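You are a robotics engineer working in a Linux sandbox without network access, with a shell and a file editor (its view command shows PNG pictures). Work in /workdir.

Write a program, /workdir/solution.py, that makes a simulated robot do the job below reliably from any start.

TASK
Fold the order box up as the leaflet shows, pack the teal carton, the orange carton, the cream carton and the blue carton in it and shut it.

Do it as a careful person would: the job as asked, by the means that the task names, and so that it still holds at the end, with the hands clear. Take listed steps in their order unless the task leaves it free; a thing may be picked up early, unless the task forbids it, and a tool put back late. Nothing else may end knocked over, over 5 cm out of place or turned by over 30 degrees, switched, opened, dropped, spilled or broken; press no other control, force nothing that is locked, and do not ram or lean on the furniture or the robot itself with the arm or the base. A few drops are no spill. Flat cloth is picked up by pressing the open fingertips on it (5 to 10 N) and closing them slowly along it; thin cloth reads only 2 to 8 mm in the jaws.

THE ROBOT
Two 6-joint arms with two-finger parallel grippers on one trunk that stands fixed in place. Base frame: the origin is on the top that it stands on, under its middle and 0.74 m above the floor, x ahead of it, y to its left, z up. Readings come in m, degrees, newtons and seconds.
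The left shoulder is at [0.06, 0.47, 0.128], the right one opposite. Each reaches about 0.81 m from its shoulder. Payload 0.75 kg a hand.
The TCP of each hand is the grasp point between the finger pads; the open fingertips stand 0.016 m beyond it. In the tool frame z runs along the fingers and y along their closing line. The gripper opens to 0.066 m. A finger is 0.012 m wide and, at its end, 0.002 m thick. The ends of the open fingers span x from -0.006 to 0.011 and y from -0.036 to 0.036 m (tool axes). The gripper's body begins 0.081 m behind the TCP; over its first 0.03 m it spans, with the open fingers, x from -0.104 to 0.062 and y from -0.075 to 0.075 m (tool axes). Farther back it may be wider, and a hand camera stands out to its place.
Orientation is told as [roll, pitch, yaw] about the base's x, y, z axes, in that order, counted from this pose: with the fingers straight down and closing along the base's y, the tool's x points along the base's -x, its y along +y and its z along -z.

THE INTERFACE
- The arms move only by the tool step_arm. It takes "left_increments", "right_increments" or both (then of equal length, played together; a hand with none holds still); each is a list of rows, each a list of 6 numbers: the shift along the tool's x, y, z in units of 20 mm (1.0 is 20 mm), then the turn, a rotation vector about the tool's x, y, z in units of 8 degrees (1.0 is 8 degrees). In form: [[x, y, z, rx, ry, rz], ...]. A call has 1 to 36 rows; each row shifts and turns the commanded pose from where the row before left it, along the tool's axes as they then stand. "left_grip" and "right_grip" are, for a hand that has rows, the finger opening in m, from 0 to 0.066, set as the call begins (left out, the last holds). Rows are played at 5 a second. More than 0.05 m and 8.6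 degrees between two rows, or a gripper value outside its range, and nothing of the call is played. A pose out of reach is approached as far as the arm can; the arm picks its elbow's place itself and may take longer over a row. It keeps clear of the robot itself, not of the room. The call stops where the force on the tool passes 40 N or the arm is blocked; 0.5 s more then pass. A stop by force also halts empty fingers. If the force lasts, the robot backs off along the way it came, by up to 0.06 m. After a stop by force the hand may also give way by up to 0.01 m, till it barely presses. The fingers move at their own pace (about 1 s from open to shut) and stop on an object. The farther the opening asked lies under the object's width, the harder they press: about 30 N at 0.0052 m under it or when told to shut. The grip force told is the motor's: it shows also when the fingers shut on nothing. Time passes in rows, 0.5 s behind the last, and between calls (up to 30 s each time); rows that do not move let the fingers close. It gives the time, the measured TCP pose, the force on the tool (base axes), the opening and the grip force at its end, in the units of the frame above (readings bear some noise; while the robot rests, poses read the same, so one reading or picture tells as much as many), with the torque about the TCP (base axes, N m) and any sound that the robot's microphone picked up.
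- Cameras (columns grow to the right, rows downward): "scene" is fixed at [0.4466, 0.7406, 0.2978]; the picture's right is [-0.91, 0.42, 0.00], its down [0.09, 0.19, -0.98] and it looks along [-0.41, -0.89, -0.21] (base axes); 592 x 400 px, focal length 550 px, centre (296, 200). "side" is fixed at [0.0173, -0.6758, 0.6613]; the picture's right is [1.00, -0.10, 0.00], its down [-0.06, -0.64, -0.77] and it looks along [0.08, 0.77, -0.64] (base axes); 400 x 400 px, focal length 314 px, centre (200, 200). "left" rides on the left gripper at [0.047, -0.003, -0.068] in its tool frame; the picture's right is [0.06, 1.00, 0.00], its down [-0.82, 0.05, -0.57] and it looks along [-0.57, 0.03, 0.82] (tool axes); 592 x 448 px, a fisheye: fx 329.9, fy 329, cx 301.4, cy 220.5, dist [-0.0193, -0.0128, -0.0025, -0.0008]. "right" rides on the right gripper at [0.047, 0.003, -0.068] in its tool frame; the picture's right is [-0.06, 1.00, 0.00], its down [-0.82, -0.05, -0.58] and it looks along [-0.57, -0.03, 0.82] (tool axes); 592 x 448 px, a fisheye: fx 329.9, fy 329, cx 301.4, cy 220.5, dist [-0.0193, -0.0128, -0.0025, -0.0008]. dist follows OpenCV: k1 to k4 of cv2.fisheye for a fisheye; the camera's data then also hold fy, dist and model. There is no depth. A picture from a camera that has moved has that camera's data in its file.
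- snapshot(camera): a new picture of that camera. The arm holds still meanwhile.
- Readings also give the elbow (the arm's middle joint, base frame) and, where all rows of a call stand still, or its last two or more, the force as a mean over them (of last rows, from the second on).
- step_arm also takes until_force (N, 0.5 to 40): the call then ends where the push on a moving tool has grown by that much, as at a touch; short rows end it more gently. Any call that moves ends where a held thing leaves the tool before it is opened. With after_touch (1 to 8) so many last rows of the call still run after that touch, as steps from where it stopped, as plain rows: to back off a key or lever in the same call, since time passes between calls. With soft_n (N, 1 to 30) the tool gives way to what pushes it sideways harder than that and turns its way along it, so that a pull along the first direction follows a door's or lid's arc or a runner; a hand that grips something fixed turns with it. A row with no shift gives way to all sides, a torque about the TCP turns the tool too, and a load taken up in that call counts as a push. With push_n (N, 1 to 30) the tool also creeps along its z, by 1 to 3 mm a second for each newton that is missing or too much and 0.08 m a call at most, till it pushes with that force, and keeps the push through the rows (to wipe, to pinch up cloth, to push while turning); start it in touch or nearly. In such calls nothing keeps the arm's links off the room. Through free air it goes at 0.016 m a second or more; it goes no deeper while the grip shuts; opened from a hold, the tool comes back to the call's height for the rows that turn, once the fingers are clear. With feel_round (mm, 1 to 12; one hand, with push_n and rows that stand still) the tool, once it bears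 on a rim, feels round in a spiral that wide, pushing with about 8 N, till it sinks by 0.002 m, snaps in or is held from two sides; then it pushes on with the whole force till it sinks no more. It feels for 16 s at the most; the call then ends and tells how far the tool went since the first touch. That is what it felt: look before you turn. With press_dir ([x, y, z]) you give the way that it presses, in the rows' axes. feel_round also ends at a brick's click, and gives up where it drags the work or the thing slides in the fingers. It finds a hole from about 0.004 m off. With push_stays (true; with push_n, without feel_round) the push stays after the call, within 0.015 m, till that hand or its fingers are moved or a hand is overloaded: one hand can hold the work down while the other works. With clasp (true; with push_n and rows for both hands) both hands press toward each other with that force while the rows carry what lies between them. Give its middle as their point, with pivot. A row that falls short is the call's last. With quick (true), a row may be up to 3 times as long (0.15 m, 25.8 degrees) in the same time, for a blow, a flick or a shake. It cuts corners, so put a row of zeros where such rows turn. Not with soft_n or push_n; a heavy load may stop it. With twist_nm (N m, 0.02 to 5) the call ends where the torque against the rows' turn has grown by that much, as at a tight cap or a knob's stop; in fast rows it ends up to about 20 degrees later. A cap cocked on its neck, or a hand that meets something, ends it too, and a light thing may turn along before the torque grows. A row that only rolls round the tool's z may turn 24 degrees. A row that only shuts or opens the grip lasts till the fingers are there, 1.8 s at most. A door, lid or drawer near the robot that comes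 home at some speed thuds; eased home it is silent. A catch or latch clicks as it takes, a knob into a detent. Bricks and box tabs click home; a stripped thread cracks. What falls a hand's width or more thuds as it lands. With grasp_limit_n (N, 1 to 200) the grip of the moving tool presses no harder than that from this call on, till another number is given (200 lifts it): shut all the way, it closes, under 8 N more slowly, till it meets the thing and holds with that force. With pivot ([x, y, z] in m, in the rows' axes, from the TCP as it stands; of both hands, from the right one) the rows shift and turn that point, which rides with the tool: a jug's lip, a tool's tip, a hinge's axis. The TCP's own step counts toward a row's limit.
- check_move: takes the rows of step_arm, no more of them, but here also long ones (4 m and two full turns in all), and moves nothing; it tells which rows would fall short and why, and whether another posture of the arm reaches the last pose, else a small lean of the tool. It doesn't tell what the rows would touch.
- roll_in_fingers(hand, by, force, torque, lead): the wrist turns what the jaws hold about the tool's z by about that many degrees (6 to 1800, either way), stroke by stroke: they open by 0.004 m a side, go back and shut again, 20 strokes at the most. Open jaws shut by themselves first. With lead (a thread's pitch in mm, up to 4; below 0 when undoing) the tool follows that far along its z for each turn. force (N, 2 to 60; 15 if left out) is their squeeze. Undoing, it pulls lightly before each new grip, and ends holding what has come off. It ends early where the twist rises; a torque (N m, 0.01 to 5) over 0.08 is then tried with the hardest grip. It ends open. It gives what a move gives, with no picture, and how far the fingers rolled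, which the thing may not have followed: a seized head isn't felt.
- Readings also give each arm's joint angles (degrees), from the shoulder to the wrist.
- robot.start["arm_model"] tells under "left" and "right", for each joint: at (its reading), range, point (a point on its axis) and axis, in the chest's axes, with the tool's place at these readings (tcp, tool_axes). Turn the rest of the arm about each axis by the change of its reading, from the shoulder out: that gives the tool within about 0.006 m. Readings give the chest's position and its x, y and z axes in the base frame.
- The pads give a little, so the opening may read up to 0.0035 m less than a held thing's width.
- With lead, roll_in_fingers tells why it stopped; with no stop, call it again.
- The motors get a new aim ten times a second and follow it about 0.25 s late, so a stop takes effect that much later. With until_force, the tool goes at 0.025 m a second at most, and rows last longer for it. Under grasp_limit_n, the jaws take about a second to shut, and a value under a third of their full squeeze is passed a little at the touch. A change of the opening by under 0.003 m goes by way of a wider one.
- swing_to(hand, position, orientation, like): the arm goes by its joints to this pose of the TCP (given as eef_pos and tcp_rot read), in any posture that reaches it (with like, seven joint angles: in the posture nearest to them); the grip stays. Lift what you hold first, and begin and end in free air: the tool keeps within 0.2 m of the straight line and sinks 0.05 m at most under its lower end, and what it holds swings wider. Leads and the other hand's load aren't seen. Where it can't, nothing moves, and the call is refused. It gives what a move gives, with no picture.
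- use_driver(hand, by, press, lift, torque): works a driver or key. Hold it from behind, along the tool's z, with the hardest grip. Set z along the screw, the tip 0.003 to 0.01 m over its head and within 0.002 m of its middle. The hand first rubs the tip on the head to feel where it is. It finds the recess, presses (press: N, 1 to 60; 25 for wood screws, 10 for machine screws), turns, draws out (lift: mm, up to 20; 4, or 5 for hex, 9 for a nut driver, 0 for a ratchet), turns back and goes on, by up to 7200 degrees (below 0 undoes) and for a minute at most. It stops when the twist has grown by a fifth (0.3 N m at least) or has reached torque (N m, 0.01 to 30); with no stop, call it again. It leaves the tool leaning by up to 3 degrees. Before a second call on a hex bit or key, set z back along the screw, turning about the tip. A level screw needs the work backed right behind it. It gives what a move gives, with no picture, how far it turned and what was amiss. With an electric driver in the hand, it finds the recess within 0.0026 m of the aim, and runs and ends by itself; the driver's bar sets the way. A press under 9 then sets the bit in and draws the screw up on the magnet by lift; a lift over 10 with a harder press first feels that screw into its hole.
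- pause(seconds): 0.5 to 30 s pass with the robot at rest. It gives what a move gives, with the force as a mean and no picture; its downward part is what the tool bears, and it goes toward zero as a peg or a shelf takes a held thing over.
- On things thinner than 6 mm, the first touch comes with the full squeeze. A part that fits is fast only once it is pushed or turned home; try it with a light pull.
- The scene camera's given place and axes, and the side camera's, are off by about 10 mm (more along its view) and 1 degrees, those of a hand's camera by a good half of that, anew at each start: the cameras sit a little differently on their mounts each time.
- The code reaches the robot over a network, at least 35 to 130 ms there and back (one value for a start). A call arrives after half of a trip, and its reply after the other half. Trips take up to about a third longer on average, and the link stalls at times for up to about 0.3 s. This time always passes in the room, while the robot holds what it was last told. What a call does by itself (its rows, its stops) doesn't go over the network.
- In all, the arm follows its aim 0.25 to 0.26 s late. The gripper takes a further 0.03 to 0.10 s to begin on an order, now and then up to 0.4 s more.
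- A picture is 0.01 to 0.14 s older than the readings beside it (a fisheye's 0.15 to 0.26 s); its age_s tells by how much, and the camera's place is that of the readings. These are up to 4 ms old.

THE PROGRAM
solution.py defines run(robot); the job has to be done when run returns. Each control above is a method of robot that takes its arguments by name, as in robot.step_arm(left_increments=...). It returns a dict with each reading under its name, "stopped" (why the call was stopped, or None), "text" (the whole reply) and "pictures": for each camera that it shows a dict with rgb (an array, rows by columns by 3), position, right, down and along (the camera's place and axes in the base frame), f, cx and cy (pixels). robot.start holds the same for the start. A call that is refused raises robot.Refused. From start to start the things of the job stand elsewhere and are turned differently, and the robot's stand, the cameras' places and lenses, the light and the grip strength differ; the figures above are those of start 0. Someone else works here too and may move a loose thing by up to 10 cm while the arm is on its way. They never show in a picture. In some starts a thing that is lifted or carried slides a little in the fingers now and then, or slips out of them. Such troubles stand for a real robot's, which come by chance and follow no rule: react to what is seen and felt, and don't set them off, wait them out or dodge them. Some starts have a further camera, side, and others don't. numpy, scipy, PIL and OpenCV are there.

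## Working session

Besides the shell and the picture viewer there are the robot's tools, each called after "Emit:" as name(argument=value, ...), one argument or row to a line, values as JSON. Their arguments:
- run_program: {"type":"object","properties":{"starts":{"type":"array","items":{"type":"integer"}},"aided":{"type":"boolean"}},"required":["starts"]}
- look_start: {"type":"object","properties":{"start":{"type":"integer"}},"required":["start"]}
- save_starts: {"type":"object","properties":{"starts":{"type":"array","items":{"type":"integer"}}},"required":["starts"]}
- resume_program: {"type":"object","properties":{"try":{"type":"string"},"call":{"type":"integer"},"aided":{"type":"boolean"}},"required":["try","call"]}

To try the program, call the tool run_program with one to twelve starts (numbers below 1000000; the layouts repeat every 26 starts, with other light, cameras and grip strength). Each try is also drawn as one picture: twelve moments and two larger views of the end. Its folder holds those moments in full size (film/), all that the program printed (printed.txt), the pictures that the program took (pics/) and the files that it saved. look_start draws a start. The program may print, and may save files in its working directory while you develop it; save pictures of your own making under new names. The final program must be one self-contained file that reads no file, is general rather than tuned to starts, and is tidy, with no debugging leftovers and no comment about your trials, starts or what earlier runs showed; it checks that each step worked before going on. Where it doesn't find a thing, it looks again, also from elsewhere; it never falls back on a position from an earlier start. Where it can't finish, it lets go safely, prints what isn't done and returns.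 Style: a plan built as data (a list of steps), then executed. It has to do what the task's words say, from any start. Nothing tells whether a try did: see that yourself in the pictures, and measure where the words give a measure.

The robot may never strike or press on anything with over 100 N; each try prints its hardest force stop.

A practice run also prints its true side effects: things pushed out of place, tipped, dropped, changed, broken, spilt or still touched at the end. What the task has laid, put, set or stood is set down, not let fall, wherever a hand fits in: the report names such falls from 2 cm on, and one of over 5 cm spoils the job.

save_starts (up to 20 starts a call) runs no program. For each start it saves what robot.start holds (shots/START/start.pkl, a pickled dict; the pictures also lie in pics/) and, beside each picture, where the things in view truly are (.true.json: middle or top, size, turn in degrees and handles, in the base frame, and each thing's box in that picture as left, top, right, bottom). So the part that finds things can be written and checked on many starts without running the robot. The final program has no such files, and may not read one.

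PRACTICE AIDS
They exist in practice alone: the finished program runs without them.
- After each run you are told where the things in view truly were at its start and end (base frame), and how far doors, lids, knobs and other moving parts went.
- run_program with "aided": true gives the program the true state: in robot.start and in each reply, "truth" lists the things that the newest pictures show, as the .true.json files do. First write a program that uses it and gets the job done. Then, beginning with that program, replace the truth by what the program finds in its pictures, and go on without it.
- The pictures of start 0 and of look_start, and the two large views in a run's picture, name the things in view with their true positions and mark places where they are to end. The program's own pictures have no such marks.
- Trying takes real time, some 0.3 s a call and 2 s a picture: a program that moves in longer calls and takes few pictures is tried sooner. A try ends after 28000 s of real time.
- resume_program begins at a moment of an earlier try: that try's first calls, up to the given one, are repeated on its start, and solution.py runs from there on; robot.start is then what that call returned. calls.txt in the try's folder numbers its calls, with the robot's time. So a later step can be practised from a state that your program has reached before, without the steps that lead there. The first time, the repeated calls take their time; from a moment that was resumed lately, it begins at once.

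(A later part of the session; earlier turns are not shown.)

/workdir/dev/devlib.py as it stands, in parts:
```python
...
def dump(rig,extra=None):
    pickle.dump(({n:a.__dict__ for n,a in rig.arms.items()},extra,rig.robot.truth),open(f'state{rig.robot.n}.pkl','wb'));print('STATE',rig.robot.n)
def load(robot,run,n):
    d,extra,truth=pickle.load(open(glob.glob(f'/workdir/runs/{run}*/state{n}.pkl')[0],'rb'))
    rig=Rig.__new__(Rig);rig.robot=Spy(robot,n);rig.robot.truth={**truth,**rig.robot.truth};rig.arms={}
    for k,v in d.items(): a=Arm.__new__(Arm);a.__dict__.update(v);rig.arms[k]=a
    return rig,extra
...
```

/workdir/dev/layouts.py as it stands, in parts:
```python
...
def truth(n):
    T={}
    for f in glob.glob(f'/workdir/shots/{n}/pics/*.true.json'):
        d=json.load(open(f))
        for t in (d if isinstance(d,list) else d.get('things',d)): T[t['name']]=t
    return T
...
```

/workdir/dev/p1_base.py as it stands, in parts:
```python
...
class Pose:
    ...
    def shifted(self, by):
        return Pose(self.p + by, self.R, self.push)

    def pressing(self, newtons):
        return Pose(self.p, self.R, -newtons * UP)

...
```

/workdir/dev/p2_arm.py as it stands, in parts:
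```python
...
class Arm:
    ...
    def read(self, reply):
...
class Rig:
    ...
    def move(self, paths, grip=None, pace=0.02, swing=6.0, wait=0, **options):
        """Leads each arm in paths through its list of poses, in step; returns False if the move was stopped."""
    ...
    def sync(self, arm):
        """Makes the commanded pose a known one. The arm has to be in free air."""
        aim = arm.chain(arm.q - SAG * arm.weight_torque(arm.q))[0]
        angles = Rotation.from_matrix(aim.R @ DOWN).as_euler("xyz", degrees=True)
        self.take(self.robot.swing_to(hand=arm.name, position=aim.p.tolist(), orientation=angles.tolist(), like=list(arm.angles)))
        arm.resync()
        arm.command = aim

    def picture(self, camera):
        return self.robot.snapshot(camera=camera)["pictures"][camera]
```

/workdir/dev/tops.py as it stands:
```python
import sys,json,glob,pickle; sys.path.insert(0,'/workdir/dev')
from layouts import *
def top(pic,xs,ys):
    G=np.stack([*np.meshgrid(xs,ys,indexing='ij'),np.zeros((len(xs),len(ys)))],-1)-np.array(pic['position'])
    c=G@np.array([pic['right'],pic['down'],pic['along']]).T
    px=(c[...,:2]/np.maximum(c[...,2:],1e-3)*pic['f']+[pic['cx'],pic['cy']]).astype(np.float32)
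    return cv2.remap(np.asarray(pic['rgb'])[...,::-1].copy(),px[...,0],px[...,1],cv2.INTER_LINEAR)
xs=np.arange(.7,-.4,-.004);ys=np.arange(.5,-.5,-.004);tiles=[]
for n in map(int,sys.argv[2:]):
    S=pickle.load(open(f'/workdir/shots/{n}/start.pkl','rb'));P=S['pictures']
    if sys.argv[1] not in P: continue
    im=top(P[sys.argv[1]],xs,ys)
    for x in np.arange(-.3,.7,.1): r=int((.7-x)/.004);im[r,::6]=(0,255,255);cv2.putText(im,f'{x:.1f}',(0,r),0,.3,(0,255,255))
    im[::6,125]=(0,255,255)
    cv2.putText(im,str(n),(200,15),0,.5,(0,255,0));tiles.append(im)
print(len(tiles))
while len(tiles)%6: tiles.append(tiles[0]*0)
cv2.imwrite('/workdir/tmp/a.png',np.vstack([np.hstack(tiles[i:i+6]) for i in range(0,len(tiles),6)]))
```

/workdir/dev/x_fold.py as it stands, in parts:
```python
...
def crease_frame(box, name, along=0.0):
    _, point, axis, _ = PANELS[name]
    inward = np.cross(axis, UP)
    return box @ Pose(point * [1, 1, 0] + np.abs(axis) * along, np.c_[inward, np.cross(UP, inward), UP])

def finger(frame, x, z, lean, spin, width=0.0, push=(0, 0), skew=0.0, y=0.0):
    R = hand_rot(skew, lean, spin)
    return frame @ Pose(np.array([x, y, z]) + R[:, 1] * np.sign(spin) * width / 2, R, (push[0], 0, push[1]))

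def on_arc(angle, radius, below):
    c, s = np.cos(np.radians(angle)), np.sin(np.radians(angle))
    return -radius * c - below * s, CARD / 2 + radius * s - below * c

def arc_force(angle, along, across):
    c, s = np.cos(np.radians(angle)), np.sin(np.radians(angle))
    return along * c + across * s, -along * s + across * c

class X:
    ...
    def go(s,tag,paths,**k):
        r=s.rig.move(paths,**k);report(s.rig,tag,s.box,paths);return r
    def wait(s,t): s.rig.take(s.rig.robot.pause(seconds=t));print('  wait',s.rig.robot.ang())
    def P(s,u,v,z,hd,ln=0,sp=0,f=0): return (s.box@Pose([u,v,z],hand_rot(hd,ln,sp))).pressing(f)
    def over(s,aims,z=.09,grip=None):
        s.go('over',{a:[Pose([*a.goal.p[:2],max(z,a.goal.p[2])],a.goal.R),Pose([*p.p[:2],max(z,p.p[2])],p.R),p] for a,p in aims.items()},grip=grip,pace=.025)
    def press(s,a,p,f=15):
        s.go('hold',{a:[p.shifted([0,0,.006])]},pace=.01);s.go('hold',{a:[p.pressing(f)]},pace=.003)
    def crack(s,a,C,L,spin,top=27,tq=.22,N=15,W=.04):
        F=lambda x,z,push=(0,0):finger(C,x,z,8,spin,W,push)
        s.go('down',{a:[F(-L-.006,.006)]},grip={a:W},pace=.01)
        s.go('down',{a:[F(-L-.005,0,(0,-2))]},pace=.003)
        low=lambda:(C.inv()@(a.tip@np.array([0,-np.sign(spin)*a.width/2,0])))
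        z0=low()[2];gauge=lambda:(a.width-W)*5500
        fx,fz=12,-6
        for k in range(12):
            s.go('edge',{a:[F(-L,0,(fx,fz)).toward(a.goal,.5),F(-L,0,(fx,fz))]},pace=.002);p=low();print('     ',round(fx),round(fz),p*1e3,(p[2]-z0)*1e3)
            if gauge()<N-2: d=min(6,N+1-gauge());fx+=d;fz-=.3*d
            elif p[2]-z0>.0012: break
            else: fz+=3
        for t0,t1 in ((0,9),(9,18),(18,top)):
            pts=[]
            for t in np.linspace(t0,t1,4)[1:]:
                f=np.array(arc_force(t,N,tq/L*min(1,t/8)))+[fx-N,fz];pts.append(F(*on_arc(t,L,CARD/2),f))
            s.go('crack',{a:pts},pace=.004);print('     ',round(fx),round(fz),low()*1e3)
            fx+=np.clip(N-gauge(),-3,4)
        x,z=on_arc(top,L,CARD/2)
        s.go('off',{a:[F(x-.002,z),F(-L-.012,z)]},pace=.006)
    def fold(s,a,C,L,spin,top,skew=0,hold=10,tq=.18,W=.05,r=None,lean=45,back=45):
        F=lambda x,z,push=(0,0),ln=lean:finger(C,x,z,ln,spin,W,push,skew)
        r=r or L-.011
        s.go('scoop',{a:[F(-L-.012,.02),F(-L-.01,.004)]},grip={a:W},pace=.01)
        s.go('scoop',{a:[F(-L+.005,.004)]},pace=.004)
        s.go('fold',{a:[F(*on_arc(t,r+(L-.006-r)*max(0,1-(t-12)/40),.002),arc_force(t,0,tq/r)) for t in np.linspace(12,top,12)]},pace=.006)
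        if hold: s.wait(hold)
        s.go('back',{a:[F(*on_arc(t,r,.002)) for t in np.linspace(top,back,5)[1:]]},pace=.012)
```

View /workdir/tmp/a.png

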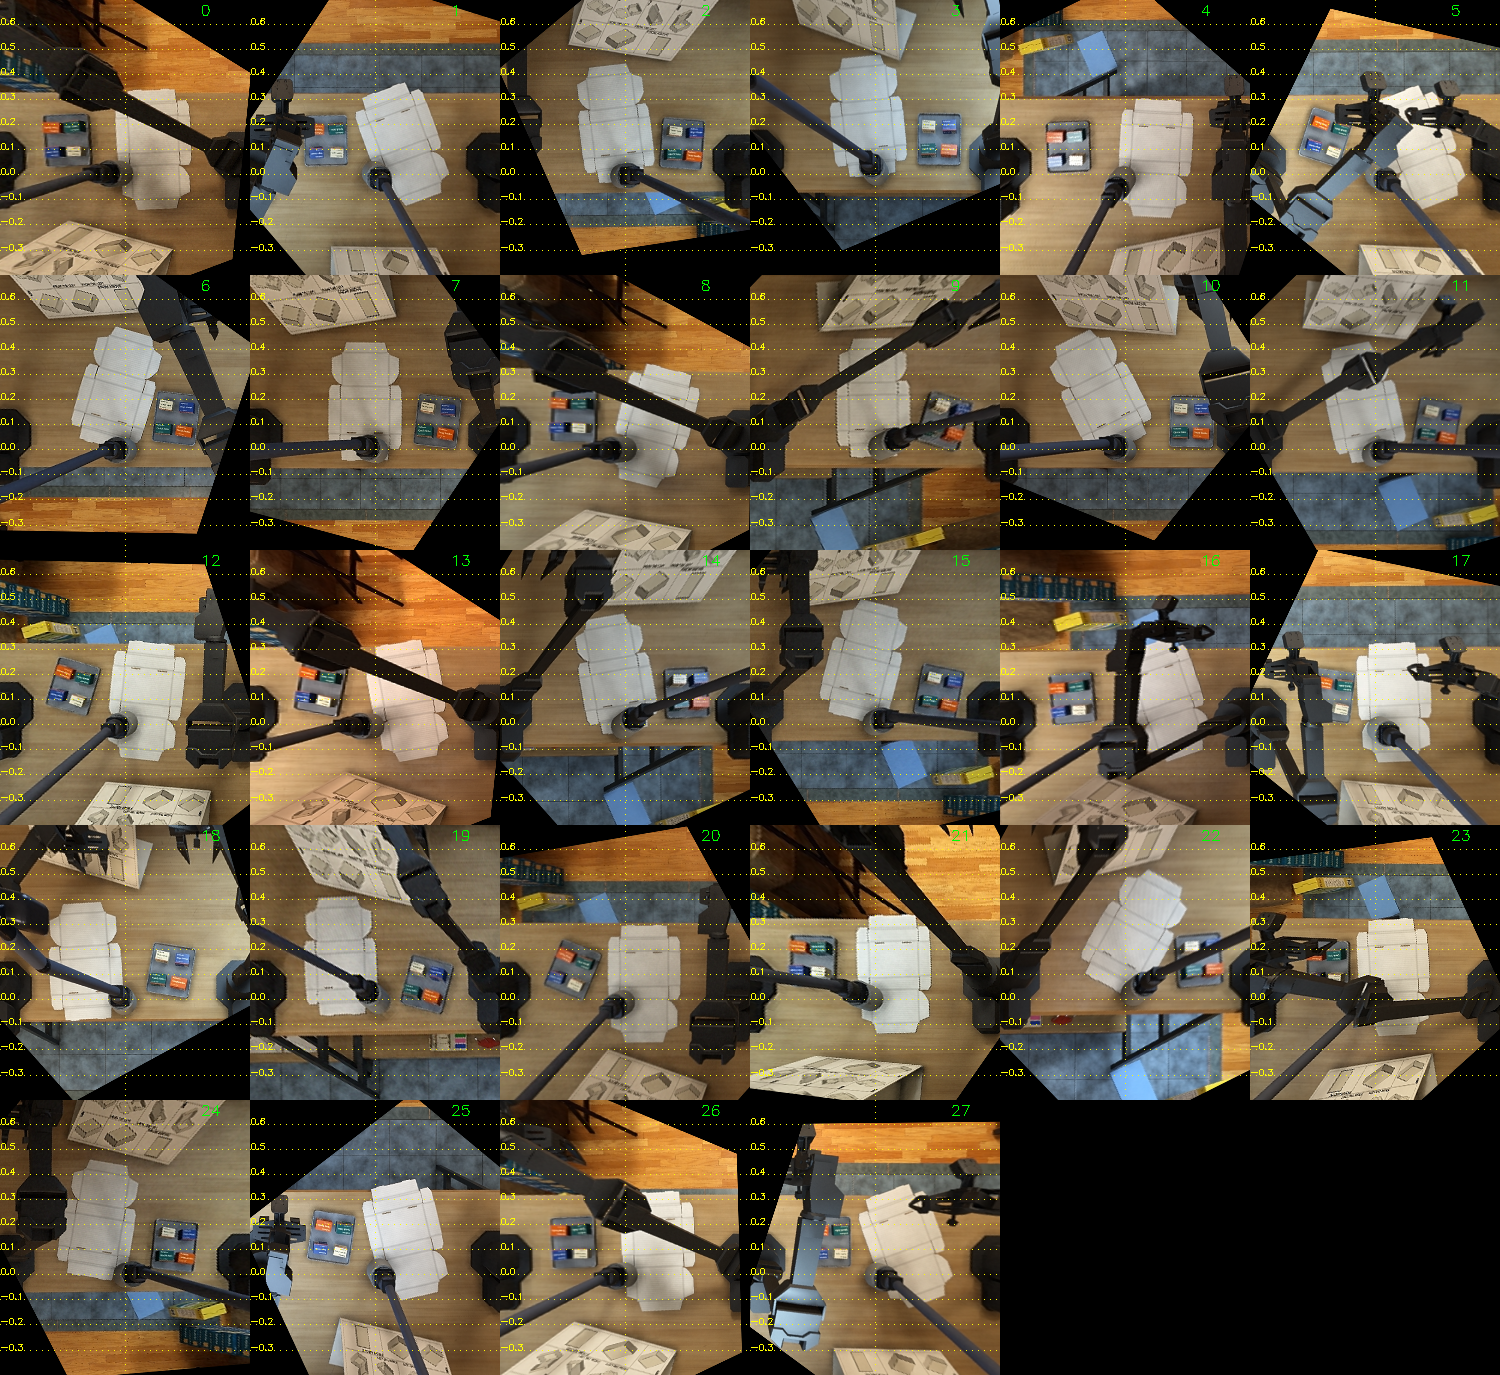

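```bash
cd /workdir
python3 - <<'E'
s=open('/workdir/dev/x_fold.py').read()
a=s.index("    def crack(");b=s.index("    def fold(")
s=s[:a]+'''    def crack(s,a,C,L,spin,lim=16,lean=15,W=.062,top=.024,N=14):
        F=lambda x,z,push=(0,0):finger(C,x,z,lean,spin,W,push)
        low=lambda:(C.inv()@(a.tip@np.array([0,-np.sign(spin)*a.width/2,0])))*1e3
        s.rig.move({a:[F(-L-.005,.007)]},grip={a:W},pace=.01)
        s.go('down',{a:[F(-L-.005,0,(0,-2))]},pace=.003)
        s.go('shut',{a:[F(-L-.005,0,(N,-8))]},grip={a:0},grasp_limit_n=lim,wait=12);print('      ',low())
        s.go('lift',{a:[F(-L-.005,.002,(N,0)),F(-L-.002,top,(N,2))]},pace=.002);print('      ',low())
        s.rig.move({a:[F(-L-.014,top)]},grip={a:W},pace=.006,grasp_limit_n=200)
    def ear(s,a,su,sv,spin,W=.062,z=.034,hold=5,shut=.012):
        # inner finger path, in mm from the ear's hinge: a inward, b along the side
        def F(i,b,zz=z,w=W): return s.P(su*(.0965-i+w/2),sv*(.0683-b),zz,90,0,spin)
        s.over({a:F(-.028,-.036,.075)},z=.1,grip={a:W})
        s.go('down',{a:[F(-.028,-.036)]},pace=.01)
        s.go('ear',{a:[F(.012,-.036),F(.03,-.026),F(.04,-.005),F(.04,.026)]},pace=.008)
        s.go('shut',{a:[F(.008,.026,w=shut)]},grip={a:shut},pace=.003)
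        s.wait(hold)
        s.go('open',{a:[F(.04,.026),F(.04,.026,.075)]},grip={a:W},pace=.008)
'''+s[b:]
s=s.replace("        s.go('over',{a:","        s.rig.move({a:").replace("s.go('hold',{a:[p.shifted([0,0,.006])]},pace=.01)","s.rig.move({a:[p.shifted([0,0,.006])]},pace=.01)")
s=s.replace("s.go('scoop',{a:[F(-L-.012,.02)","s.rig.move({a:[F(-L-.012,.02)").replace("s.go('scoop',{a:[F(-L+.005,.004)]}","s.go('scoop',{a:[F(-L+.008,.004)]}").replace("(L-.006-r)","(L-.008-r)")
open('/workdir/dev/x_fold.py','w').write(s)
E
cat > solution.py <<'E'
import sys; sys.path.insert(0,'/workdir/dev')
import devlib; from devlib import *
exec(open('/workdir/dev/x_fold.py').read())
def run(robot):
    rig,box=load(robot,'018_start24',23);x=X(rig,box);L,R=x.L,x.R
    for name,a,h,spin,skew,hp in (('left side',L,R,-90,-10,x.P(0,0,.0045,180+30,45,0)),('right side',R,L,90,25,x.P(0,0,.0045,-70,35,0))):
        C=crease_frame(box,name)
        x.over({a:finger(C,-.054,.03,15,spin,.062),h:hp.shifted([0,0,.03])},grip={a:.062,h:0})
        x.press(h,hp,18)
        x.crack(a,C,.048,spin)
        x.fold(a,C,.048,spin,132,skew,hold=10)
        x.go('up',{a:[a.goal.shifted(C.R@[-.02,0,0]),a.goal.shifted(C.R@[-.02,0,.06])],h:[h.goal.pressing(0).shifted([0,0,.07])]})
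    dump(rig,box)
E
```

```text
(no output)
```

Emit:
resume_program(
  try="018_start24",
  call=23,
  aided=true,
)

```text
start 24: the program ran to its end; ended at 109 s after 28 calls; force stops 1, the hardest at 44 N; side effects: none; picture: runs/024_start24/film.png
truly, at the start (base frame, m): order box middle [0.165, 0.116, 0.002], turned -100.0 degrees; teal carton middle [0.073, -0.147, 0.014], turned -93.0 degrees; order box inside top [0.167, 0.116, 0.003], turned -100.0 degrees; orange carton middle [0.064, -0.226, 0.013], turned -99.0 degrees; cream carton middle [0.165, -0.157, 0.013], turned -99.0 degrees; blue carton middle [0.156, -0.237, 0.014], turned -93.0 degrees; order box left back ear middle [0.28, 0.218, 0.002], turned to 0.0 degrees (shut 90.0, open 0.0); order box left lid wing middle [0.37, 0.191, 0.002], turned to 0.0 degrees (shut 90.0, open 0.0); order box left side middle [0.186, 0.235, 0.002], turned to 0.0 degrees (shut 90.0, open 0.0); order box left front ear middle [0.09, 0.252, 0.002], turned to -0.0 degrees (shut 90.0, open 0.0); order box lid middle [0.348, 0.084, 0.002], turned to 0.0 degrees (shut 90.0, open 0.0); order box back wall middle [0.259, 0.099, 0.002], turned to -0.0 degrees (shut 90.0, open 0.0)
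truly, at the end (base frame, m): order box middle [0.166, 0.111, 0.002], turned -102.0 degrees; teal carton middle [0.073, -0.147, 0.014], turned -93.0 degrees; order box inside top [0.167, 0.11, 0.003], turned -102.0 degrees; orange carton middle [0.064, -0.226, 0.013], turned -99.0 degrees; cream carton middle [0.165, -0.157, 0.013], turned -99.0 degrees; blue carton middle [0.156, -0.237, 0.014], turned -93.0 degrees; order box right side middle [0.14, -0.007, 0.002], turned to 0.1 degrees (shut 90.0, open 0.0); order box back wall middle [0.259, 0.091, 0.002], turned to -0.0 degrees (shut 90.0, open 0.0); order box front wall middle [0.072, 0.131, 0.002], turned to 0.0 degrees (shut 90.0, open 0.0); order box left side middle [0.191, 0.228, 0.007], turned to 13.2 degrees (shut 90.0, open 0.0); order box right back ear middle [0.234, -0.027, 0.002], turned to 0.1 degrees (shut 90.0, open 0.0); order box wall top middle [0.045, 0.137, 0.002], turned to -0.0 degrees (shut 90.0, open 0.0); order box right front ear middle [0.045, 0.013, 0.002], turned to -0.0 degrees (shut 90.0, open 0.0); order box left back ear middle [0.284, 0.208, 0.007], turned to 0.2 degrees (shut 90.0, open 0.0); order box left front ear middle [0.096, 0.248, 0.007], turned to 0.1 degrees (shut 90.0, open 0.0); order box inner wall middle [0.019, 0.142, 0.002], turned to -0.0 degrees (shut 90.0, open 0.0)
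truly, parts that move: order box left back ear turns from 90 (shut) to 0 (open) degrees: 0 at the start, 0 to 0.2 on the way, 0.2 at the end; order box left lid wing turns from 90 (shut) to 0 (open) degrees: 0 at the start, 0 to 0 on the way, 0 at the end; order box left side turns from 90 (shut) to 0 (open) degrees: 0 at the start, -0.1 to 13.2 on the way, 13.2 at the end; order box left front ear turns from 90 (shut) to 0 (open) degrees: -0 at the start, -0 to 0.1 on the way, 0.1 at the end; order box lid turns from 90 (shut) to 0 (open) degrees: 0 at the start, 0 to 0 on the way, 0 at the end; order box back wall turns from 90 (shut) to 0 (open) degrees: -0 at the start, -0 to 0.1 on the way, -0 at the end; order box right back ear turns from 90 (shut) to 0 (open) degrees: 0 at the start, 0 to 0.1 on the way, 0.1 at the end; order box right lid wing turns from 90 (shut) to 0 (open) degrees: 0 at the start, 0 to 0 on the way, 0 at the end
26 hold r at[2 2 6] e[2.5 1.9 2. ] F[ 6  0 23] w0.0 g23.3 box [0.165, 0.116, 0.002] -100.0 t0 
28 down l at[-120   -2    9] e[-0.1 -1.9  1.4] F[-1  2 15] w62.0 g0.0 box [0.165, 0.116, 0.002] -100.0 t0 
29 shut l at[-128    1    5] e[-8.3  1.  -3.1] F[-23  -4  11] w29.6 g11.7 box [0.165, 0.115, 0.002] -100.0 t0 
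       [-45.71   0.78   1.48]
30 lift l at[-106    4   39] e[10.7  3.9  6.8] F[-2  1 -6] w0.0 g17.0 box [0.165, 0.115, 0.002] -100.0 t0 
       [-9.33  3.93 38.8 ]
33 scoop l at[-126   -4   21] e[-7.2 -0.5 -0.8] F[-22 -10  18] w50.1 g0.0 box [0.165, 0.115, 0.002] -100.0 t0 
  !! 34 ['stopped in row 13 (left hand): the force on the tool passed its limit at 44 N (the readings are from after the stop); the commanded pose is now the measured one']
34 fold l at[-111    2   49] e[0. 0. 0.] F[1 0 4] w51.3 g0.1 box [0.166, 0.11, 0.002] -102.0 t0 ls=13
  wait box [0.166, 0.11, 0.002] -102.0 t0 ls=13
36 back l at[-107   -1   46] e[-0.2  1.9  2. ] F[2 1 5] w51.3 g0.0 box [0.166, 0.11, 0.002] -102.0 t0 ls=13
37 up l at[-127   -3  106] e[0.  0.3 2.4] F[ 3 -1 -6] w51.3 g0.0 | r at[ 2  6 88] e[-2.7  2.7 11.1] F[ 0  0 -6] w0.0 g23.8 box [0.166, 0.11, 0.002] -102.0 t0 ls=13
40 hold l at[-2  0  6] e[-1.7  0.1  1.2] F[-3 -1 22] w0.0 g26.2 box [0.166, 0.11, 0.002] -102.0 t0 ls=13
42 down r at[116   1  16] e[-3.6  1.3  7.6] F[-2 -1  4] w62.4 g0.2 box [0.166, 0.11, 0.002] -102.0 t0 ls=13
43 shut r at[104   2  20] e[-15.4   2.1  11.7] F[8 0 1] w0.0 g20.4 box [0.166, 0.11, 0.002] -102.0 t0 ls=13
       [-7.63 -2.14 19.68]
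44 lift r at[93  3 58] e[-23.6   3.1  25.8] F[-8  1 -3] w0.0 g20.4 box [0.166, 0.11, 0.002] -102.0 t0 ls=13
       [ 3.58 -3.12 57.79]
47 scoop r at[116  -7  32] e[-4.2  0.8 10.4] F[9 0 2] w50.4 g0.1 box [0.166, 0.11, 0.002] -102.0 t0 ls=13
48 fold r at[54 -5 57] e[-3.5  2.9  9. ] F[9 0 3] w50.4 g0.0 box [0.166, 0.11, 0.002] -102.0 t0 ls=13
  wait box [0.166, 0.11, 0.002] -102.0 t0 ls=13
50 back r at[103  -7  52] e[-5.3  0.7  8.3] F[-11   0  -2] w50.4 g0.1 box [0.166, 0.11, 0.002] -102.0 t0 ls=13
51 up r at[125  -4 111] e[-3.3  3.   7.1] F[ 0 -1 -6] w50.4 g0.1 | l at[ 1  3 75] e[0.7 3.  0.1] F[-1 -1 -6] w0.0 g25.7 box [0.166, 0.111, 0.002] -102.0 t0 ls=13
STATE 51
```

```bash
cd /workdir; cat > solution.py <<'E'
import sys; sys.path.insert(0,'/workdir/dev')
import devlib; from devlib import *
exec(open('/workdir/dev/x_fold.py').read())
def crack2(s,a,C,L,spin,lim,name,lean=15,W=.062,N=20):
    F=lambda x,z,push=(0,0):finger(C,x,z,lean,spin,W,push)
    low=lambda:(C.inv()@(a.tip@np.array([0,-np.sign(spin)*a.width/2,0])))*1e3
    def show(t):
        s.rig.picture(a.name);print(t,low(),s.rig.robot.truth[name]['now'],'w',a.width*1e3,'g',a.squeeze,C.R.T@a.force,np.degrees(a.q_command-a.q),s.rig.robot.truth['order box']['centre'])
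    s.rig.move({a:[F(-L-.005,.007)]},grip={a:W},pace=.01)
    s.rig.move({a:[F(-L-.005,0,(0,-2))]},pace=.003);show('down')
    s.rig.move({a:[F(-L-.005,0,(N,-10))]},grip={a:0},grasp_limit_n=lim,wait=8);show('shut')
    for z in (0,.002,.004,.006,.008,.01,.012,.014,.017):
        s.rig.move({a:[F(-L-.005,z,(N,-2))]},pace=.001);show(z)
        if a.squeeze<2: break
    s.rig.move({a:[F(-L-.012,z)]},grip={a:W},pace=.006,grasp_limit_n=200)
def run(robot):
    rig,box=load(robot,'018_start24',23);x=X(rig,box);L,R=x.L,x.R
    for name,a,h,spin,lim,hp in (('left side',L,R,-90,15,x.P(0,0,.0045,180+30,45,0)),):
        C=crease_frame(box,name)
        x.over({a:finger(C,-.054,.03,15,spin,.062),h:hp.shifted([0,0,.03])},grip={a:.062,h:0})
        x.press(h,hp,18)
        crack2(x,a,C,.048,spin,lim,name)
E
```

```text
(no output)
```

Emit:
resume_program(
  try="018_start24",
  call=23,
  aided=true,
)

```text
start 24: the program ran to its end; ended at 54 s after 27 calls; force stops 0; side effects: order is still touched; picture: runs/025_start24/film.png
truly, at the start (base frame, m): order box middle [0.165, 0.116, 0.002], turned -100.0 degrees; teal carton middle [0.073, -0.147, 0.014], turned -93.0 degrees; order box inside top [0.167, 0.116, 0.003], turned -100.0 degrees; orange carton middle [0.064, -0.226, 0.013], turned -99.0 degrees; cream carton middle [0.165, -0.157, 0.013], turned -99.0 degrees; blue carton middle [0.156, -0.237, 0.014], turned -93.0 degrees; order box left back ear middle [0.28, 0.218, 0.002], turned to 0.0 degrees (shut 90.0, open 0.0); order box left lid wing middle [0.37, 0.191, 0.002], turned to 0.0 degrees (shut 90.0, open 0.0); order box left side middle [0.186, 0.235, 0.002], turned to 0.0 degrees (shut 90.0, open 0.0); order box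 left front ear middle [0.09, 0.252, 0.002], turned to -0.0 degrees (shut 90.0, open 0.0); order box lid middle [0.348, 0.084, 0.002], turned to 0.0 degrees (shut 90.0, open 0.0); order box back wall middle [0.259, 0.099, 0.002], turned to -0.0 degrees (shut 90.0, open 0.0)
truly, at the end (base frame, m): order box middle [0.165, 0.114, 0.002], turned -100.0 degrees; teal carton middle [0.073, -0.147, 0.014], turned -93.0 degrees; order box inside top [0.167, 0.114, 0.003], turned -100.0 degrees; orange carton middle [0.064, -0.226, 0.013], turned -99.0 degrees; cream carton middle [0.165, -0.157, 0.013], turned -99.0 degrees; blue carton middle [0.156, -0.237, 0.014], turned -93.0 degrees; order box left side middle [0.187, 0.233, 0.003], turned to 3.7 degrees (shut 90.0, open 0.0); order box back wall middle [0.259, 0.097, 0.002], turned to 0.1 degrees (shut 90.0, open 0.0); order box left back ear middle [0.28, 0.216, 0.003], turned to 0.1 degrees (shut 90.0, open 0.0); order box front wall middle [0.071, 0.131, 0.002], turned to 0.0 degrees (shut 90.0, open 0.0); order box left front ear middle [0.091, 0.25, 0.003], turned to -0.0 degrees (shut 90.0, open 0.0); order box right side middle [0.143, -0.004, 0.002], turned to 0.1 degrees (shut 90.0, open 0.0); order box wall top middle [0.044, 0.136, 0.002], turned to -0.0 degrees (shut 90.0, open 0.0); order box right back ear middle [0.237, -0.021, 0.002], turned to 0.1 degrees (shut 90.0, open 0.0); order box right front ear middle [0.047, 0.013, 0.002], turned to -0.0 degrees (shut 90.0, open 0.0); order box inner wall middle [0.017, 0.141, 0.002], turned to -0.0 degrees (shut 90.0, open 0.0)
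truly, parts that move: order box left back ear turns from 90 (shut) to 0 (open) degrees: 0 at the start, 0 to 0.1 on the way, 0.1 at the end; order box left lid wing turns from 90 (shut) to 0 (open) degrees: 0 at the start, 0 to 0 on the way, 0 at the end; order box left side turns from 90 (shut) to 0 (open) degrees: 0 at the start, 0 to 20.6 on the way, 3.7 at the end; order box left front ear turns from 90 (shut) to 0 (open) degrees: -0 at the start, -0 to -0 on the way, -0 at the end; order box lid turns from 90 (shut) to 0 (open) degrees: 0 at the start, 0 to 0 on the way, 0 at the end; order box back wall turns from 90 (shut) to 0 (open) degrees: -0 at the start, -0 to 0.1 on the way, 0.1 at the end; order box right back ear turns from 90 (shut) to 0 (open) degrees: 0 at the start, 0 to 0.1 on the way, 0.1 at the end; order box right lid wing turns from 90 (shut) to 0 (open) degrees: 0 at the start, 0 to 0 on the way, 0 at the end
26 hold r at[2 2 6] e[2.4 1.6 1.7] F[ 8  0 22] w0.0 g23.9 box [0.165, 0.116, 0.002] -100.0 t0 
down [-54.16  -1.4    1.56] 0.0 w 62.1 g 0.4 [-0.62  1.72 16.4 ] [ 0.18  0.42  0.23  0.57 -0.61 -0.85] [0.165, 0.116, 0.002]
shut [-46.19   1.54   1.79] 0.0 w 42.6 g 10.1 [-20.29  -4.65  11.7 ] [ 1.7  -0.27 -1.31  1.85 -1.66  0.09] [0.165, 0.116, 0.002]
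0 [-46.04   1.95   1.72] 0.1 w 36.5 g 11.8 [-18.82   2.84  -4.6 ] [ 2.08 -1.55 -1.85  2.49 -2.   -0.28] [0.165, 0.115, 0.002]
0.002 [-45.33   3.19   2.9 ] 1.1 w 32.2 g 12.8 [-16.85   4.83  -4.6 ] [ 2.12 -1.66 -2.03  2.65 -1.52 -0.44] [0.165, 0.115, 0.002]
0.004 [-45.53   3.05   4.12] 2.9 w 31.9 g 12.3 [-18.     0.55  -6.8 ] [ 2.14 -1.62 -2.3   2.48 -1.13 -0.15] [0.165, 0.115, 0.002]
0.006 [-45.25   3.21   6.47] 5.6 w 28.2 g 12.4 [-21.79   0.16  -7.9 ] [ 2.38 -1.52 -2.41  2.58 -1.27  0.07] [0.165, 0.115, 0.002]
0.008 [-44.85   3.35   8.98] 8.5 w 24.400000000000002 g 12.5 [-24.46  -2.47  -6.6 ] [ 2.49 -1.37 -2.49  2.95 -1.39 -0.22] [0.165, 0.115, 0.002]
0.01 [-44.51   2.95  10.86] 10.9 w 22.0 g 13.0 [-22.74  -0.73  -3.6 ] [ 2.53 -1.28 -2.66  2.97 -1.36  0.06] [0.165, 0.115, 0.002]
0.012 [-43.82   3.03  13.01] 13.5 w 19.400000000000002 g 13.1 [-25.87  -1.41  -5.6 ] [ 2.74 -1.27 -2.71  2.78 -1.44  0.3 ] [0.165, 0.114, 0.001]
0.014 [-42.72   3.46  16.24] 15.9 w 18.3 g 14.3 [-27.81  -4.71  -3.2 ] [ 2.8  -1.19 -2.5   2.72 -1.72  0.11] [0.165, 0.114, 0.001]
0.017 [-41.31   3.65  20.18] 20.6 w 15.0 g 11.9 [-28.35  -4.51  -2.4 ] [ 2.73 -0.9  -2.65  2.91 -1.56 -0.22] [0.165, 0.114, 0.001]
```

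```bash
cd /workdir; python3 - <<'E'
import glob,cv2,numpy as np
f=sorted(glob.glob('runs/025_start24/pics/*left.png'),key=lambda x:int(x.split('/')[-1].split('_')[0]))[-11:]
g=[cv2.resize(cv2.convertScaleAbs(cv2.imread(x)[300:440,290:450][::-1,::-1],alpha=1.3),None,fx=2.2,fy=2.2,interpolation=cv2.INTER_CUBIC) for x in f]
g.append(cv2.resize(cv2.imread(f[-1])[::-1,::-1],g[0].shape[1::-1]))
cv2.imwrite('tmp/a.png',np.vstack([np.hstack(g[i:i+4]) for i in (0,4,8)]))
E
```

```text
(no output)
```

View /workdir/tmp/a.png

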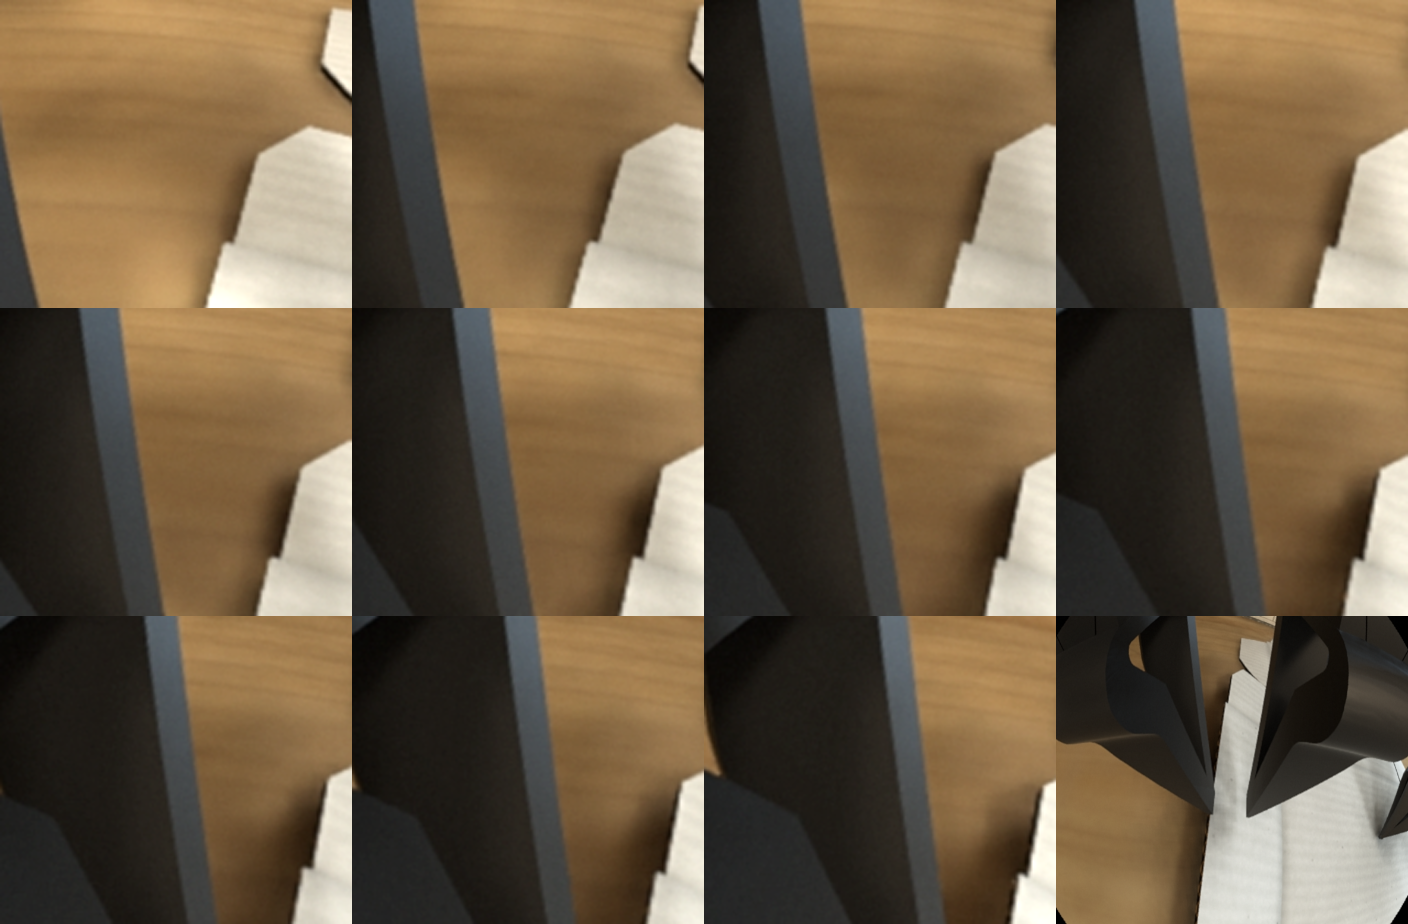

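```bash
cd /workdir; python3 - <<'E'
import glob,cv2,numpy as np
f=sorted(glob.glob('runs/025_start24/pics/*left.png'),key=lambda x:int(x.split('/')[-1].split('_')[0]))[-11:]
g=[]
for x,w in zip(f,[62,42.6,36.5,32.2,31.9,28.2,24.4,22,19.4,18.3,15]):
    c=int(292-w*1.85);im=cv2.imread(x)[::-1,::-1][235:325,c-35:c+35]
    g.append(cv2.resize((255*(im/255.)**.6).astype(np.uint8),None,fx=4,fy=4,interpolation=cv2.INTER_CUBIC))
g=[g[i] for i in (0,1,3,6,8,10)]
cv2.imwrite('tmp/a.png',np.hstack(g))
E
```

```text
(no output)
```

View /workdir/tmp/a.png

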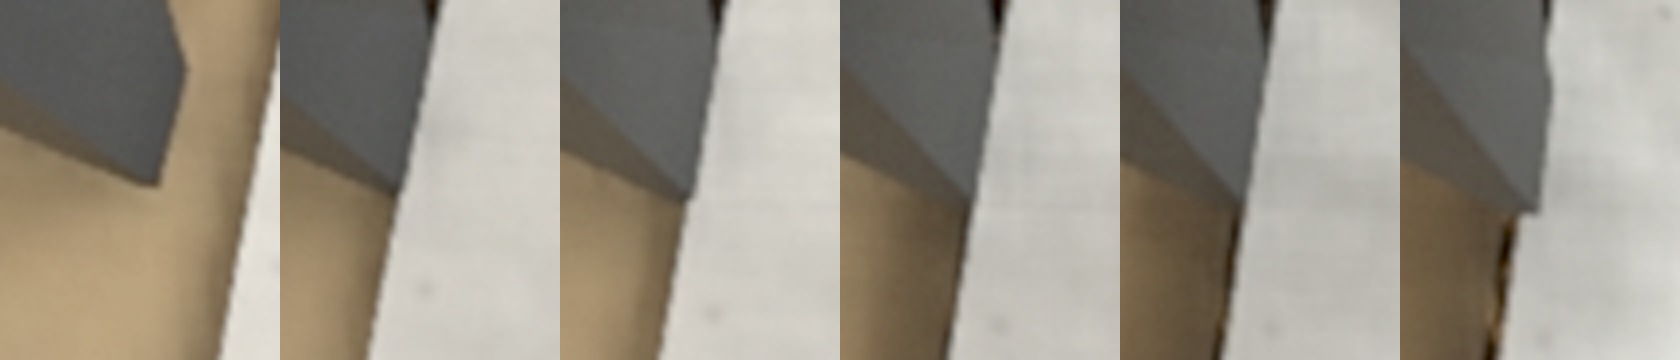

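```bash
cd /workdir
cat > solution.py <<'E'
import sys; sys.path.insert(0,'/workdir/dev')
import devlib; from devlib import *
exec(open('/workdir/dev/x_fold.py').read())
def crack3(s,a,C,L,spin,name,lean=45,W=.04,N=20,skew=0,top=34,T=5):
    F=lambda x,z,push=(0,0):finger(C,x,z,lean,spin,W,push,skew)
    low=lambda:(C.inv()@(a.tip@np.array([0,-np.sign(spin)*a.width/2,0])))*1e3
    def show(t):
        print(name,t,low(),s.rig.robot.truth[name]['now'],'w',round(a.width*1e3,1),'g',a.squeeze,(C.R.T@a.force).round(),s.rig.robot.truth['order box']['centre'])
    s.rig.move({a:[F(-L-.004,.008)]},grip={a:W},pace=.01)
    s.rig.move({a:[F(-L-.004,.001,(0,-2))]},pace=.003);show('down')
    s.rig.move({a:[F(-L-.004+.001*k,.001,(N*k/4,-2-N*k/12)) for k in (1,2,3,4)]},pace=.002);show('push')
    s.rig.move({a:[F(-L,.001,(N,-2))]+[F(*on_arc(t,L,0),arc_force(t,N,T*min(1,t/10))) for t in np.linspace(2,top,14)]},pace=.004);show('arc')
    x,z=on_arc(top,L,0)
    s.rig.move({a:[F(x,z,arc_force(top,N/2,0)),F(x,z),F(-L-.012,z)]},pace=.006);show('off')
def run(robot):
    rig,box=load(robot,'018_start24',23);x=X(rig,box);L,R=x.L,x.R
    for name,al,ln,a,h,spin,skew,hp in (('left side',0,.048,L,R,-90,-10,x.P(0,0,.0045,180+30,45,0)),('right side',0,.048,R,L,90,15,x.P(0,0,.0045,-70,35,0)),
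        ('right lid wing',.195,.0398,R,L,90,0,x.P(0,.19,.0045,20,35,0)),('left lid wing',.195,.0398,L,R,-90,0,x.P(0,.17,.0045,180-10,45,0))):
        C=crease_frame(box,name.replace('lid ',''),al)
        x.over({a:finger(C,-.054,.03,45,spin,.04,skew=skew),h:hp.shifted([0,0,.03])},grip={a:.04,h:0})
        x.press(h,hp,18)
        crack3(x,a,C,ln,spin,name,skew=skew)
        rig.move({a:[a.goal.shifted(C.R@[-.01,0,.06])],h:[h.goal.pressing(0).shifted([0,0,.07])]})
        for k in (L,R): rig.sync(k)
E
```

```text
(no output)
```

Emit:
resume_program(
  try="018_start24",
  call=23,
  aided=true,
)

```text
start 24: the program ran to its end; ended at 106 s after 44 calls; force stops 1, the hardest at 40 N; side effects: none; picture: runs/026_start24/film.png
truly, at the start (base frame, m): order box middle [0.165, 0.116, 0.002], turned -100.0 degrees; teal carton middle [0.073, -0.147, 0.014], turned -93.0 degrees; order box inside top [0.167, 0.116, 0.003], turned -100.0 degrees; orange carton middle [0.064, -0.226, 0.013], turned -99.0 degrees; cream carton middle [0.165, -0.157, 0.013], turned -99.0 degrees; blue carton middle [0.156, -0.237, 0.014], turned -93.0 degrees; order box left back ear middle [0.28, 0.218, 0.002], turned to 0.0 degrees (shut 90.0, open 0.0); order box left lid wing middle [0.37, 0.191, 0.002], turned to 0.0 degrees (shut 90.0, open 0.0); order box left side middle [0.186, 0.235, 0.002], turned to 0.0 degrees (shut 90.0, open 0.0); order box left front ear middle [0.09, 0.252, 0.002], turned to -0.0 degrees (shut 90.0, open 0.0); order box lid middle [0.348, 0.084, 0.002], turned to 0.0 degrees (shut 90.0, open 0.0); order box back wall middle [0.259, 0.099, 0.002], turned to -0.0 degrees (shut 90.0, open 0.0)
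truly, at the end (base frame, m): order box middle [0.16, 0.113, 0.002], turned -100.0 degrees; teal carton middle [0.073, -0.147, 0.014], turned -93.0 degrees; order box inside top [0.161, 0.113, 0.003], turned -100.0 degrees; orange carton middle [0.064, -0.226, 0.013], turned -99.0 degrees; cream carton middle [0.165, -0.157, 0.013], turned -99.0 degrees; blue carton middle [0.156, -0.237, 0.014], turned -93.0 degrees; order box lid middle [0.343, 0.081, 0.002], turned to -0.0 degrees (shut 90.0, open 0.0); order box back wall middle [0.254, 0.097, 0.002], turned to -0.0 degrees (shut 90.0, open 0.0); order box left lid wing middle [0.365, 0.189, 0.002], turned to 0.2 degrees (shut 90.0, open 0.0); order box lid flap middle [0.428, 0.067, 0.002], turned to 0.1 degrees (shut 90.0, open 0.0); order box right lid wing middle [0.327, -0.028, 0.002], turned to 0.2 degrees (shut 90.0, open 0.0); order box left back ear middle [0.274, 0.215, 0.005], turned to 0.1 degrees (shut 90.0, open 0.0); order box right back ear middle [0.233, -0.022, 0.002], turned to 0.7 degrees (shut 90.0, open 0.0); order box right side middle [0.139, -0.006, 0.002], turned to 0.1 degrees (shut 90.0, open 0.0); order box left side middle [0.18, 0.232, 0.005], turned to 8.3 degrees (shut 90.0, open 0.0); order box leaflet middle [0.589, 0.004, 0.133], turned -105.0 degrees
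truly, parts that move: order box left back ear turns from 90 (shut) to 0 (open) degrees: 0 at the start, 0 to 0.1 on the way, 0.1 at the end; order box left lid wing turns from 90 (shut) to 0 (open) degrees: 0 at the start, 0 to 15 on the way, 0.2 at the end; order box left side turns from 90 (shut) to 0 (open) degrees: 0 at the start, 0 to 27.6 on the way, 8.3 at the end; order box left front ear turns from 90 (shut) to 0 (open) degrees: -0 at the start, -0 to -0 on the way, 0 at the end; order box lid turns from 90 (shut) to 0 (open) degrees: 0 at the start, 0 to 0.1 on the way, -0 at the end; order box back wall turns from 90 (shut) to 0 (open) degrees: -0 at the start, -0.1 to 0.1 on the way, -0 at the end; order box right back ear turns from 90 (shut) to 0 (open) degrees: 0 at the start, 0 to 0.7 on the way, 0.7 at the end; order box right lid wing turns from 90 (shut) to 0 (open) degrees: 0 at the start, 0 to 0.2 on the way, 0.2 at the end
26 hold r at[2 2 6] e[2.1 2.  1.9] F[ 6  0 23] w0.0 g23.3 box [0.165, 0.116, 0.002] -100.0 t0 
left side down [-52.23  -0.27   2.1 ] 0.0 w 39.3 g 0.0 [-7.  4. 12.] [0.165, 0.116, 0.002]
left side push [-48.47   1.14   2.1 ] -0.0 w 39.9 g 0.0 [-19. -10.  17.] [0.165, 0.116, 0.002]
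left side arc [-43.29   0.95  24.19] 27.6 w 41.0 g 3.4 [-13.  -3.  -5.] [0.165, 0.116, 0.002]
left side off [-59.85   0.41  27.91] 8.2 w 40.0 g 0.1 [ 4.  6. -3.] [0.165, 0.116, 0.002]
37 hold l at[-1 -1  6] e[-1.4 -1.4  1.3] F[-1  2 23] w0.0 g26.0 box [0.164, 0.111, 0.002] -100.0 t0 ls=8
right side down [-52.12  -0.8    3.84] -0.0 w 39.6 g 0.1 [-4. -1. 10.] [0.164, 0.111, 0.002]
  !! 40 ['stopped in row 4 (right hand): the force on the tool passed its limit at 40 N (the readings are from after the stop); the commanded pose is now the measured one']
right side push [-49.75  -0.87   3.59] -0.0 w 40.2 g 0.5 [ 2. -0.  3.] [0.164, 0.114, 0.002]
right side arc [-30.63  -3.73  38.18] 0.1 w 40.0 g 0.0 [-0.  0. -4.] [0.164, 0.115, 0.002]
right side off [-56.46  -1.13  33.76] 0.1 w 40.0 g 0.0 [ 9.  0. -2.] [0.164, 0.115, 0.002]
48 hold l at[ -1 187   6] e[-0.7 -3.2  1.5] F[-5 -3 27] w0.0 g25.3 box [0.164, 0.115, 0.002] -100.0 t0 ls=8
right lid wing down [-44.42  -1.84   0.9 ] 0.1 w 39.8 g 0.1 [-2. -1.  8.] [0.164, 0.115, 0.002]
right lid wing push [-38.65  -0.41   0.72] 0.1 w 40.4 g 1.7 [-17.   5.   6.] [0.164, 0.114, 0.002]
right lid wing arc [-27.14   5.33  22.47] 0.1 w 40.0 g 0.1 [-2. -0. -5.] [0.164, 0.114, 0.002]
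right lid wing off [-52.75  -1.06  21.91] 0.1 w 40.0 g 0.1 [10. -5. -4.] [0.164, 0.114, 0.002]
59 hold r at[  0 166   6] e[ 0.4 -4.2  1.3] F[ 5  1 24] w0.0 g25.7 box [0.162, 0.116, 0.002] -99.0 t0 ls=8
left lid wing down [-43.18  -2.54   1.28] 0.2 w 39.6 g 0.1 [-1. -1.  8.] [0.162, 0.116, 0.002]
left lid wing push [-41.86  -2.15   1.22] 0.2 w 39.9 g 0.1 [-10.  -5.  11.] [0.162, 0.116, 0.002]
left lid wing arc [-40.12  -2.47  12.41] 15.0 w 41.1 g 4.3 [-10.  -0.  -9.] [0.162, 0.116, 0.002]
left lid wing off [-53.22  -0.22  19.58] 0.1 w 40.0 g 0.2 [ 2.  9. -4.] [0.162, 0.116, 0.002]
```

```bash
cd /workdir
cat > solution.py <<'E'
import sys; sys.path.insert(0,'/workdir/dev')
import devlib; from devlib import *
exec(open('/workdir/dev/x_fold.py').read())
def trial(s,a,C,L,spin,name,lean,N,skew=0,W=.04,T=6,dn=.35):
    F=lambda x,z,push=(0,0):finger(C,x,z,lean,spin,W,push,skew)
    low=lambda:(C.inv()@(a.tip@np.array([0,-np.sign(spin)*a.width/2,0])))*1e3
    ang=lambda:s.rig.robot.truth[name]['now']
    s.rig.move({a:[F(-L-.005,.012),F(-L-.005,.006)]},grip={a:W},pace=.01)
    s.rig.move({a:[F(-L-.005,.0,(0,-1))]},pace=.003);p0=low();z0=p0[2]*1e-3
    ok=s.rig.move({a:[F(-L-.005+.005*k/4,z0,(N*k/4,-3-N*dn*k/4)) for k in (1,2,3,4)]},pace=.002);p1=low()
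    o=f'ln{lean} N{N} z0={p0[2]:.1f} push x{p1[0]+L*1e3:.1f} z{p1[2]-p0[2]:.1f} g{a.squeeze} F{(C.R.T@a.force).round()}'
    x0=p1[0]*1e-3+L
    for t in (4,8,12) if ok else ():
        x,z=on_arc(t,L,.0015)
        s.rig.move({a:[F(x+x0,z+z0,arc_force(t,N,T*t/14))]},pace=.002);p=low();th=ang()
        o+=f' | {th:.1f} s{p[2]-p0[2]-on_arc(th,L,.0015)[1]*1e3:.1f} d{p[0]-p1[0]-(on_arc(th,L,.0015)[0]+L)*1e3:.1f} g{a.squeeze}'
        if p[2]-p0[2]>6 and th<1: break
    print(o)
    s.rig.move({a:[a.goal.pressing(0),F(-L-.014,.016)]},pace=.006)
    return ok
def run(robot):
    rig,box=load(robot,'018_start24',23);x=X(rig,box);L,R=x.L,x.R;t0=rig.robot.box()
    name,ln,a,h,spin,skew,hp='right side',.048,R,L,90,10,x.P(0,0,.0045,-70,35,0)
    C=crease_frame(box,name)
    x.over({a:finger(C,-.054,.03,45,spin,.04,skew=skew),h:hp.shifted([0,0,.03])},grip={a:.04,h:0})
    x.press(h,hp,20)
    for lean in (8,20,32,45,55):
        for N in (7,13,20):
            C=crease_frame(rig.robot.box()@t0.inv()@box,name)
            if not trial(x,a,C,ln,spin,name,lean,N,skew): rig.sync(a)
E
```

```text
(no output)
```

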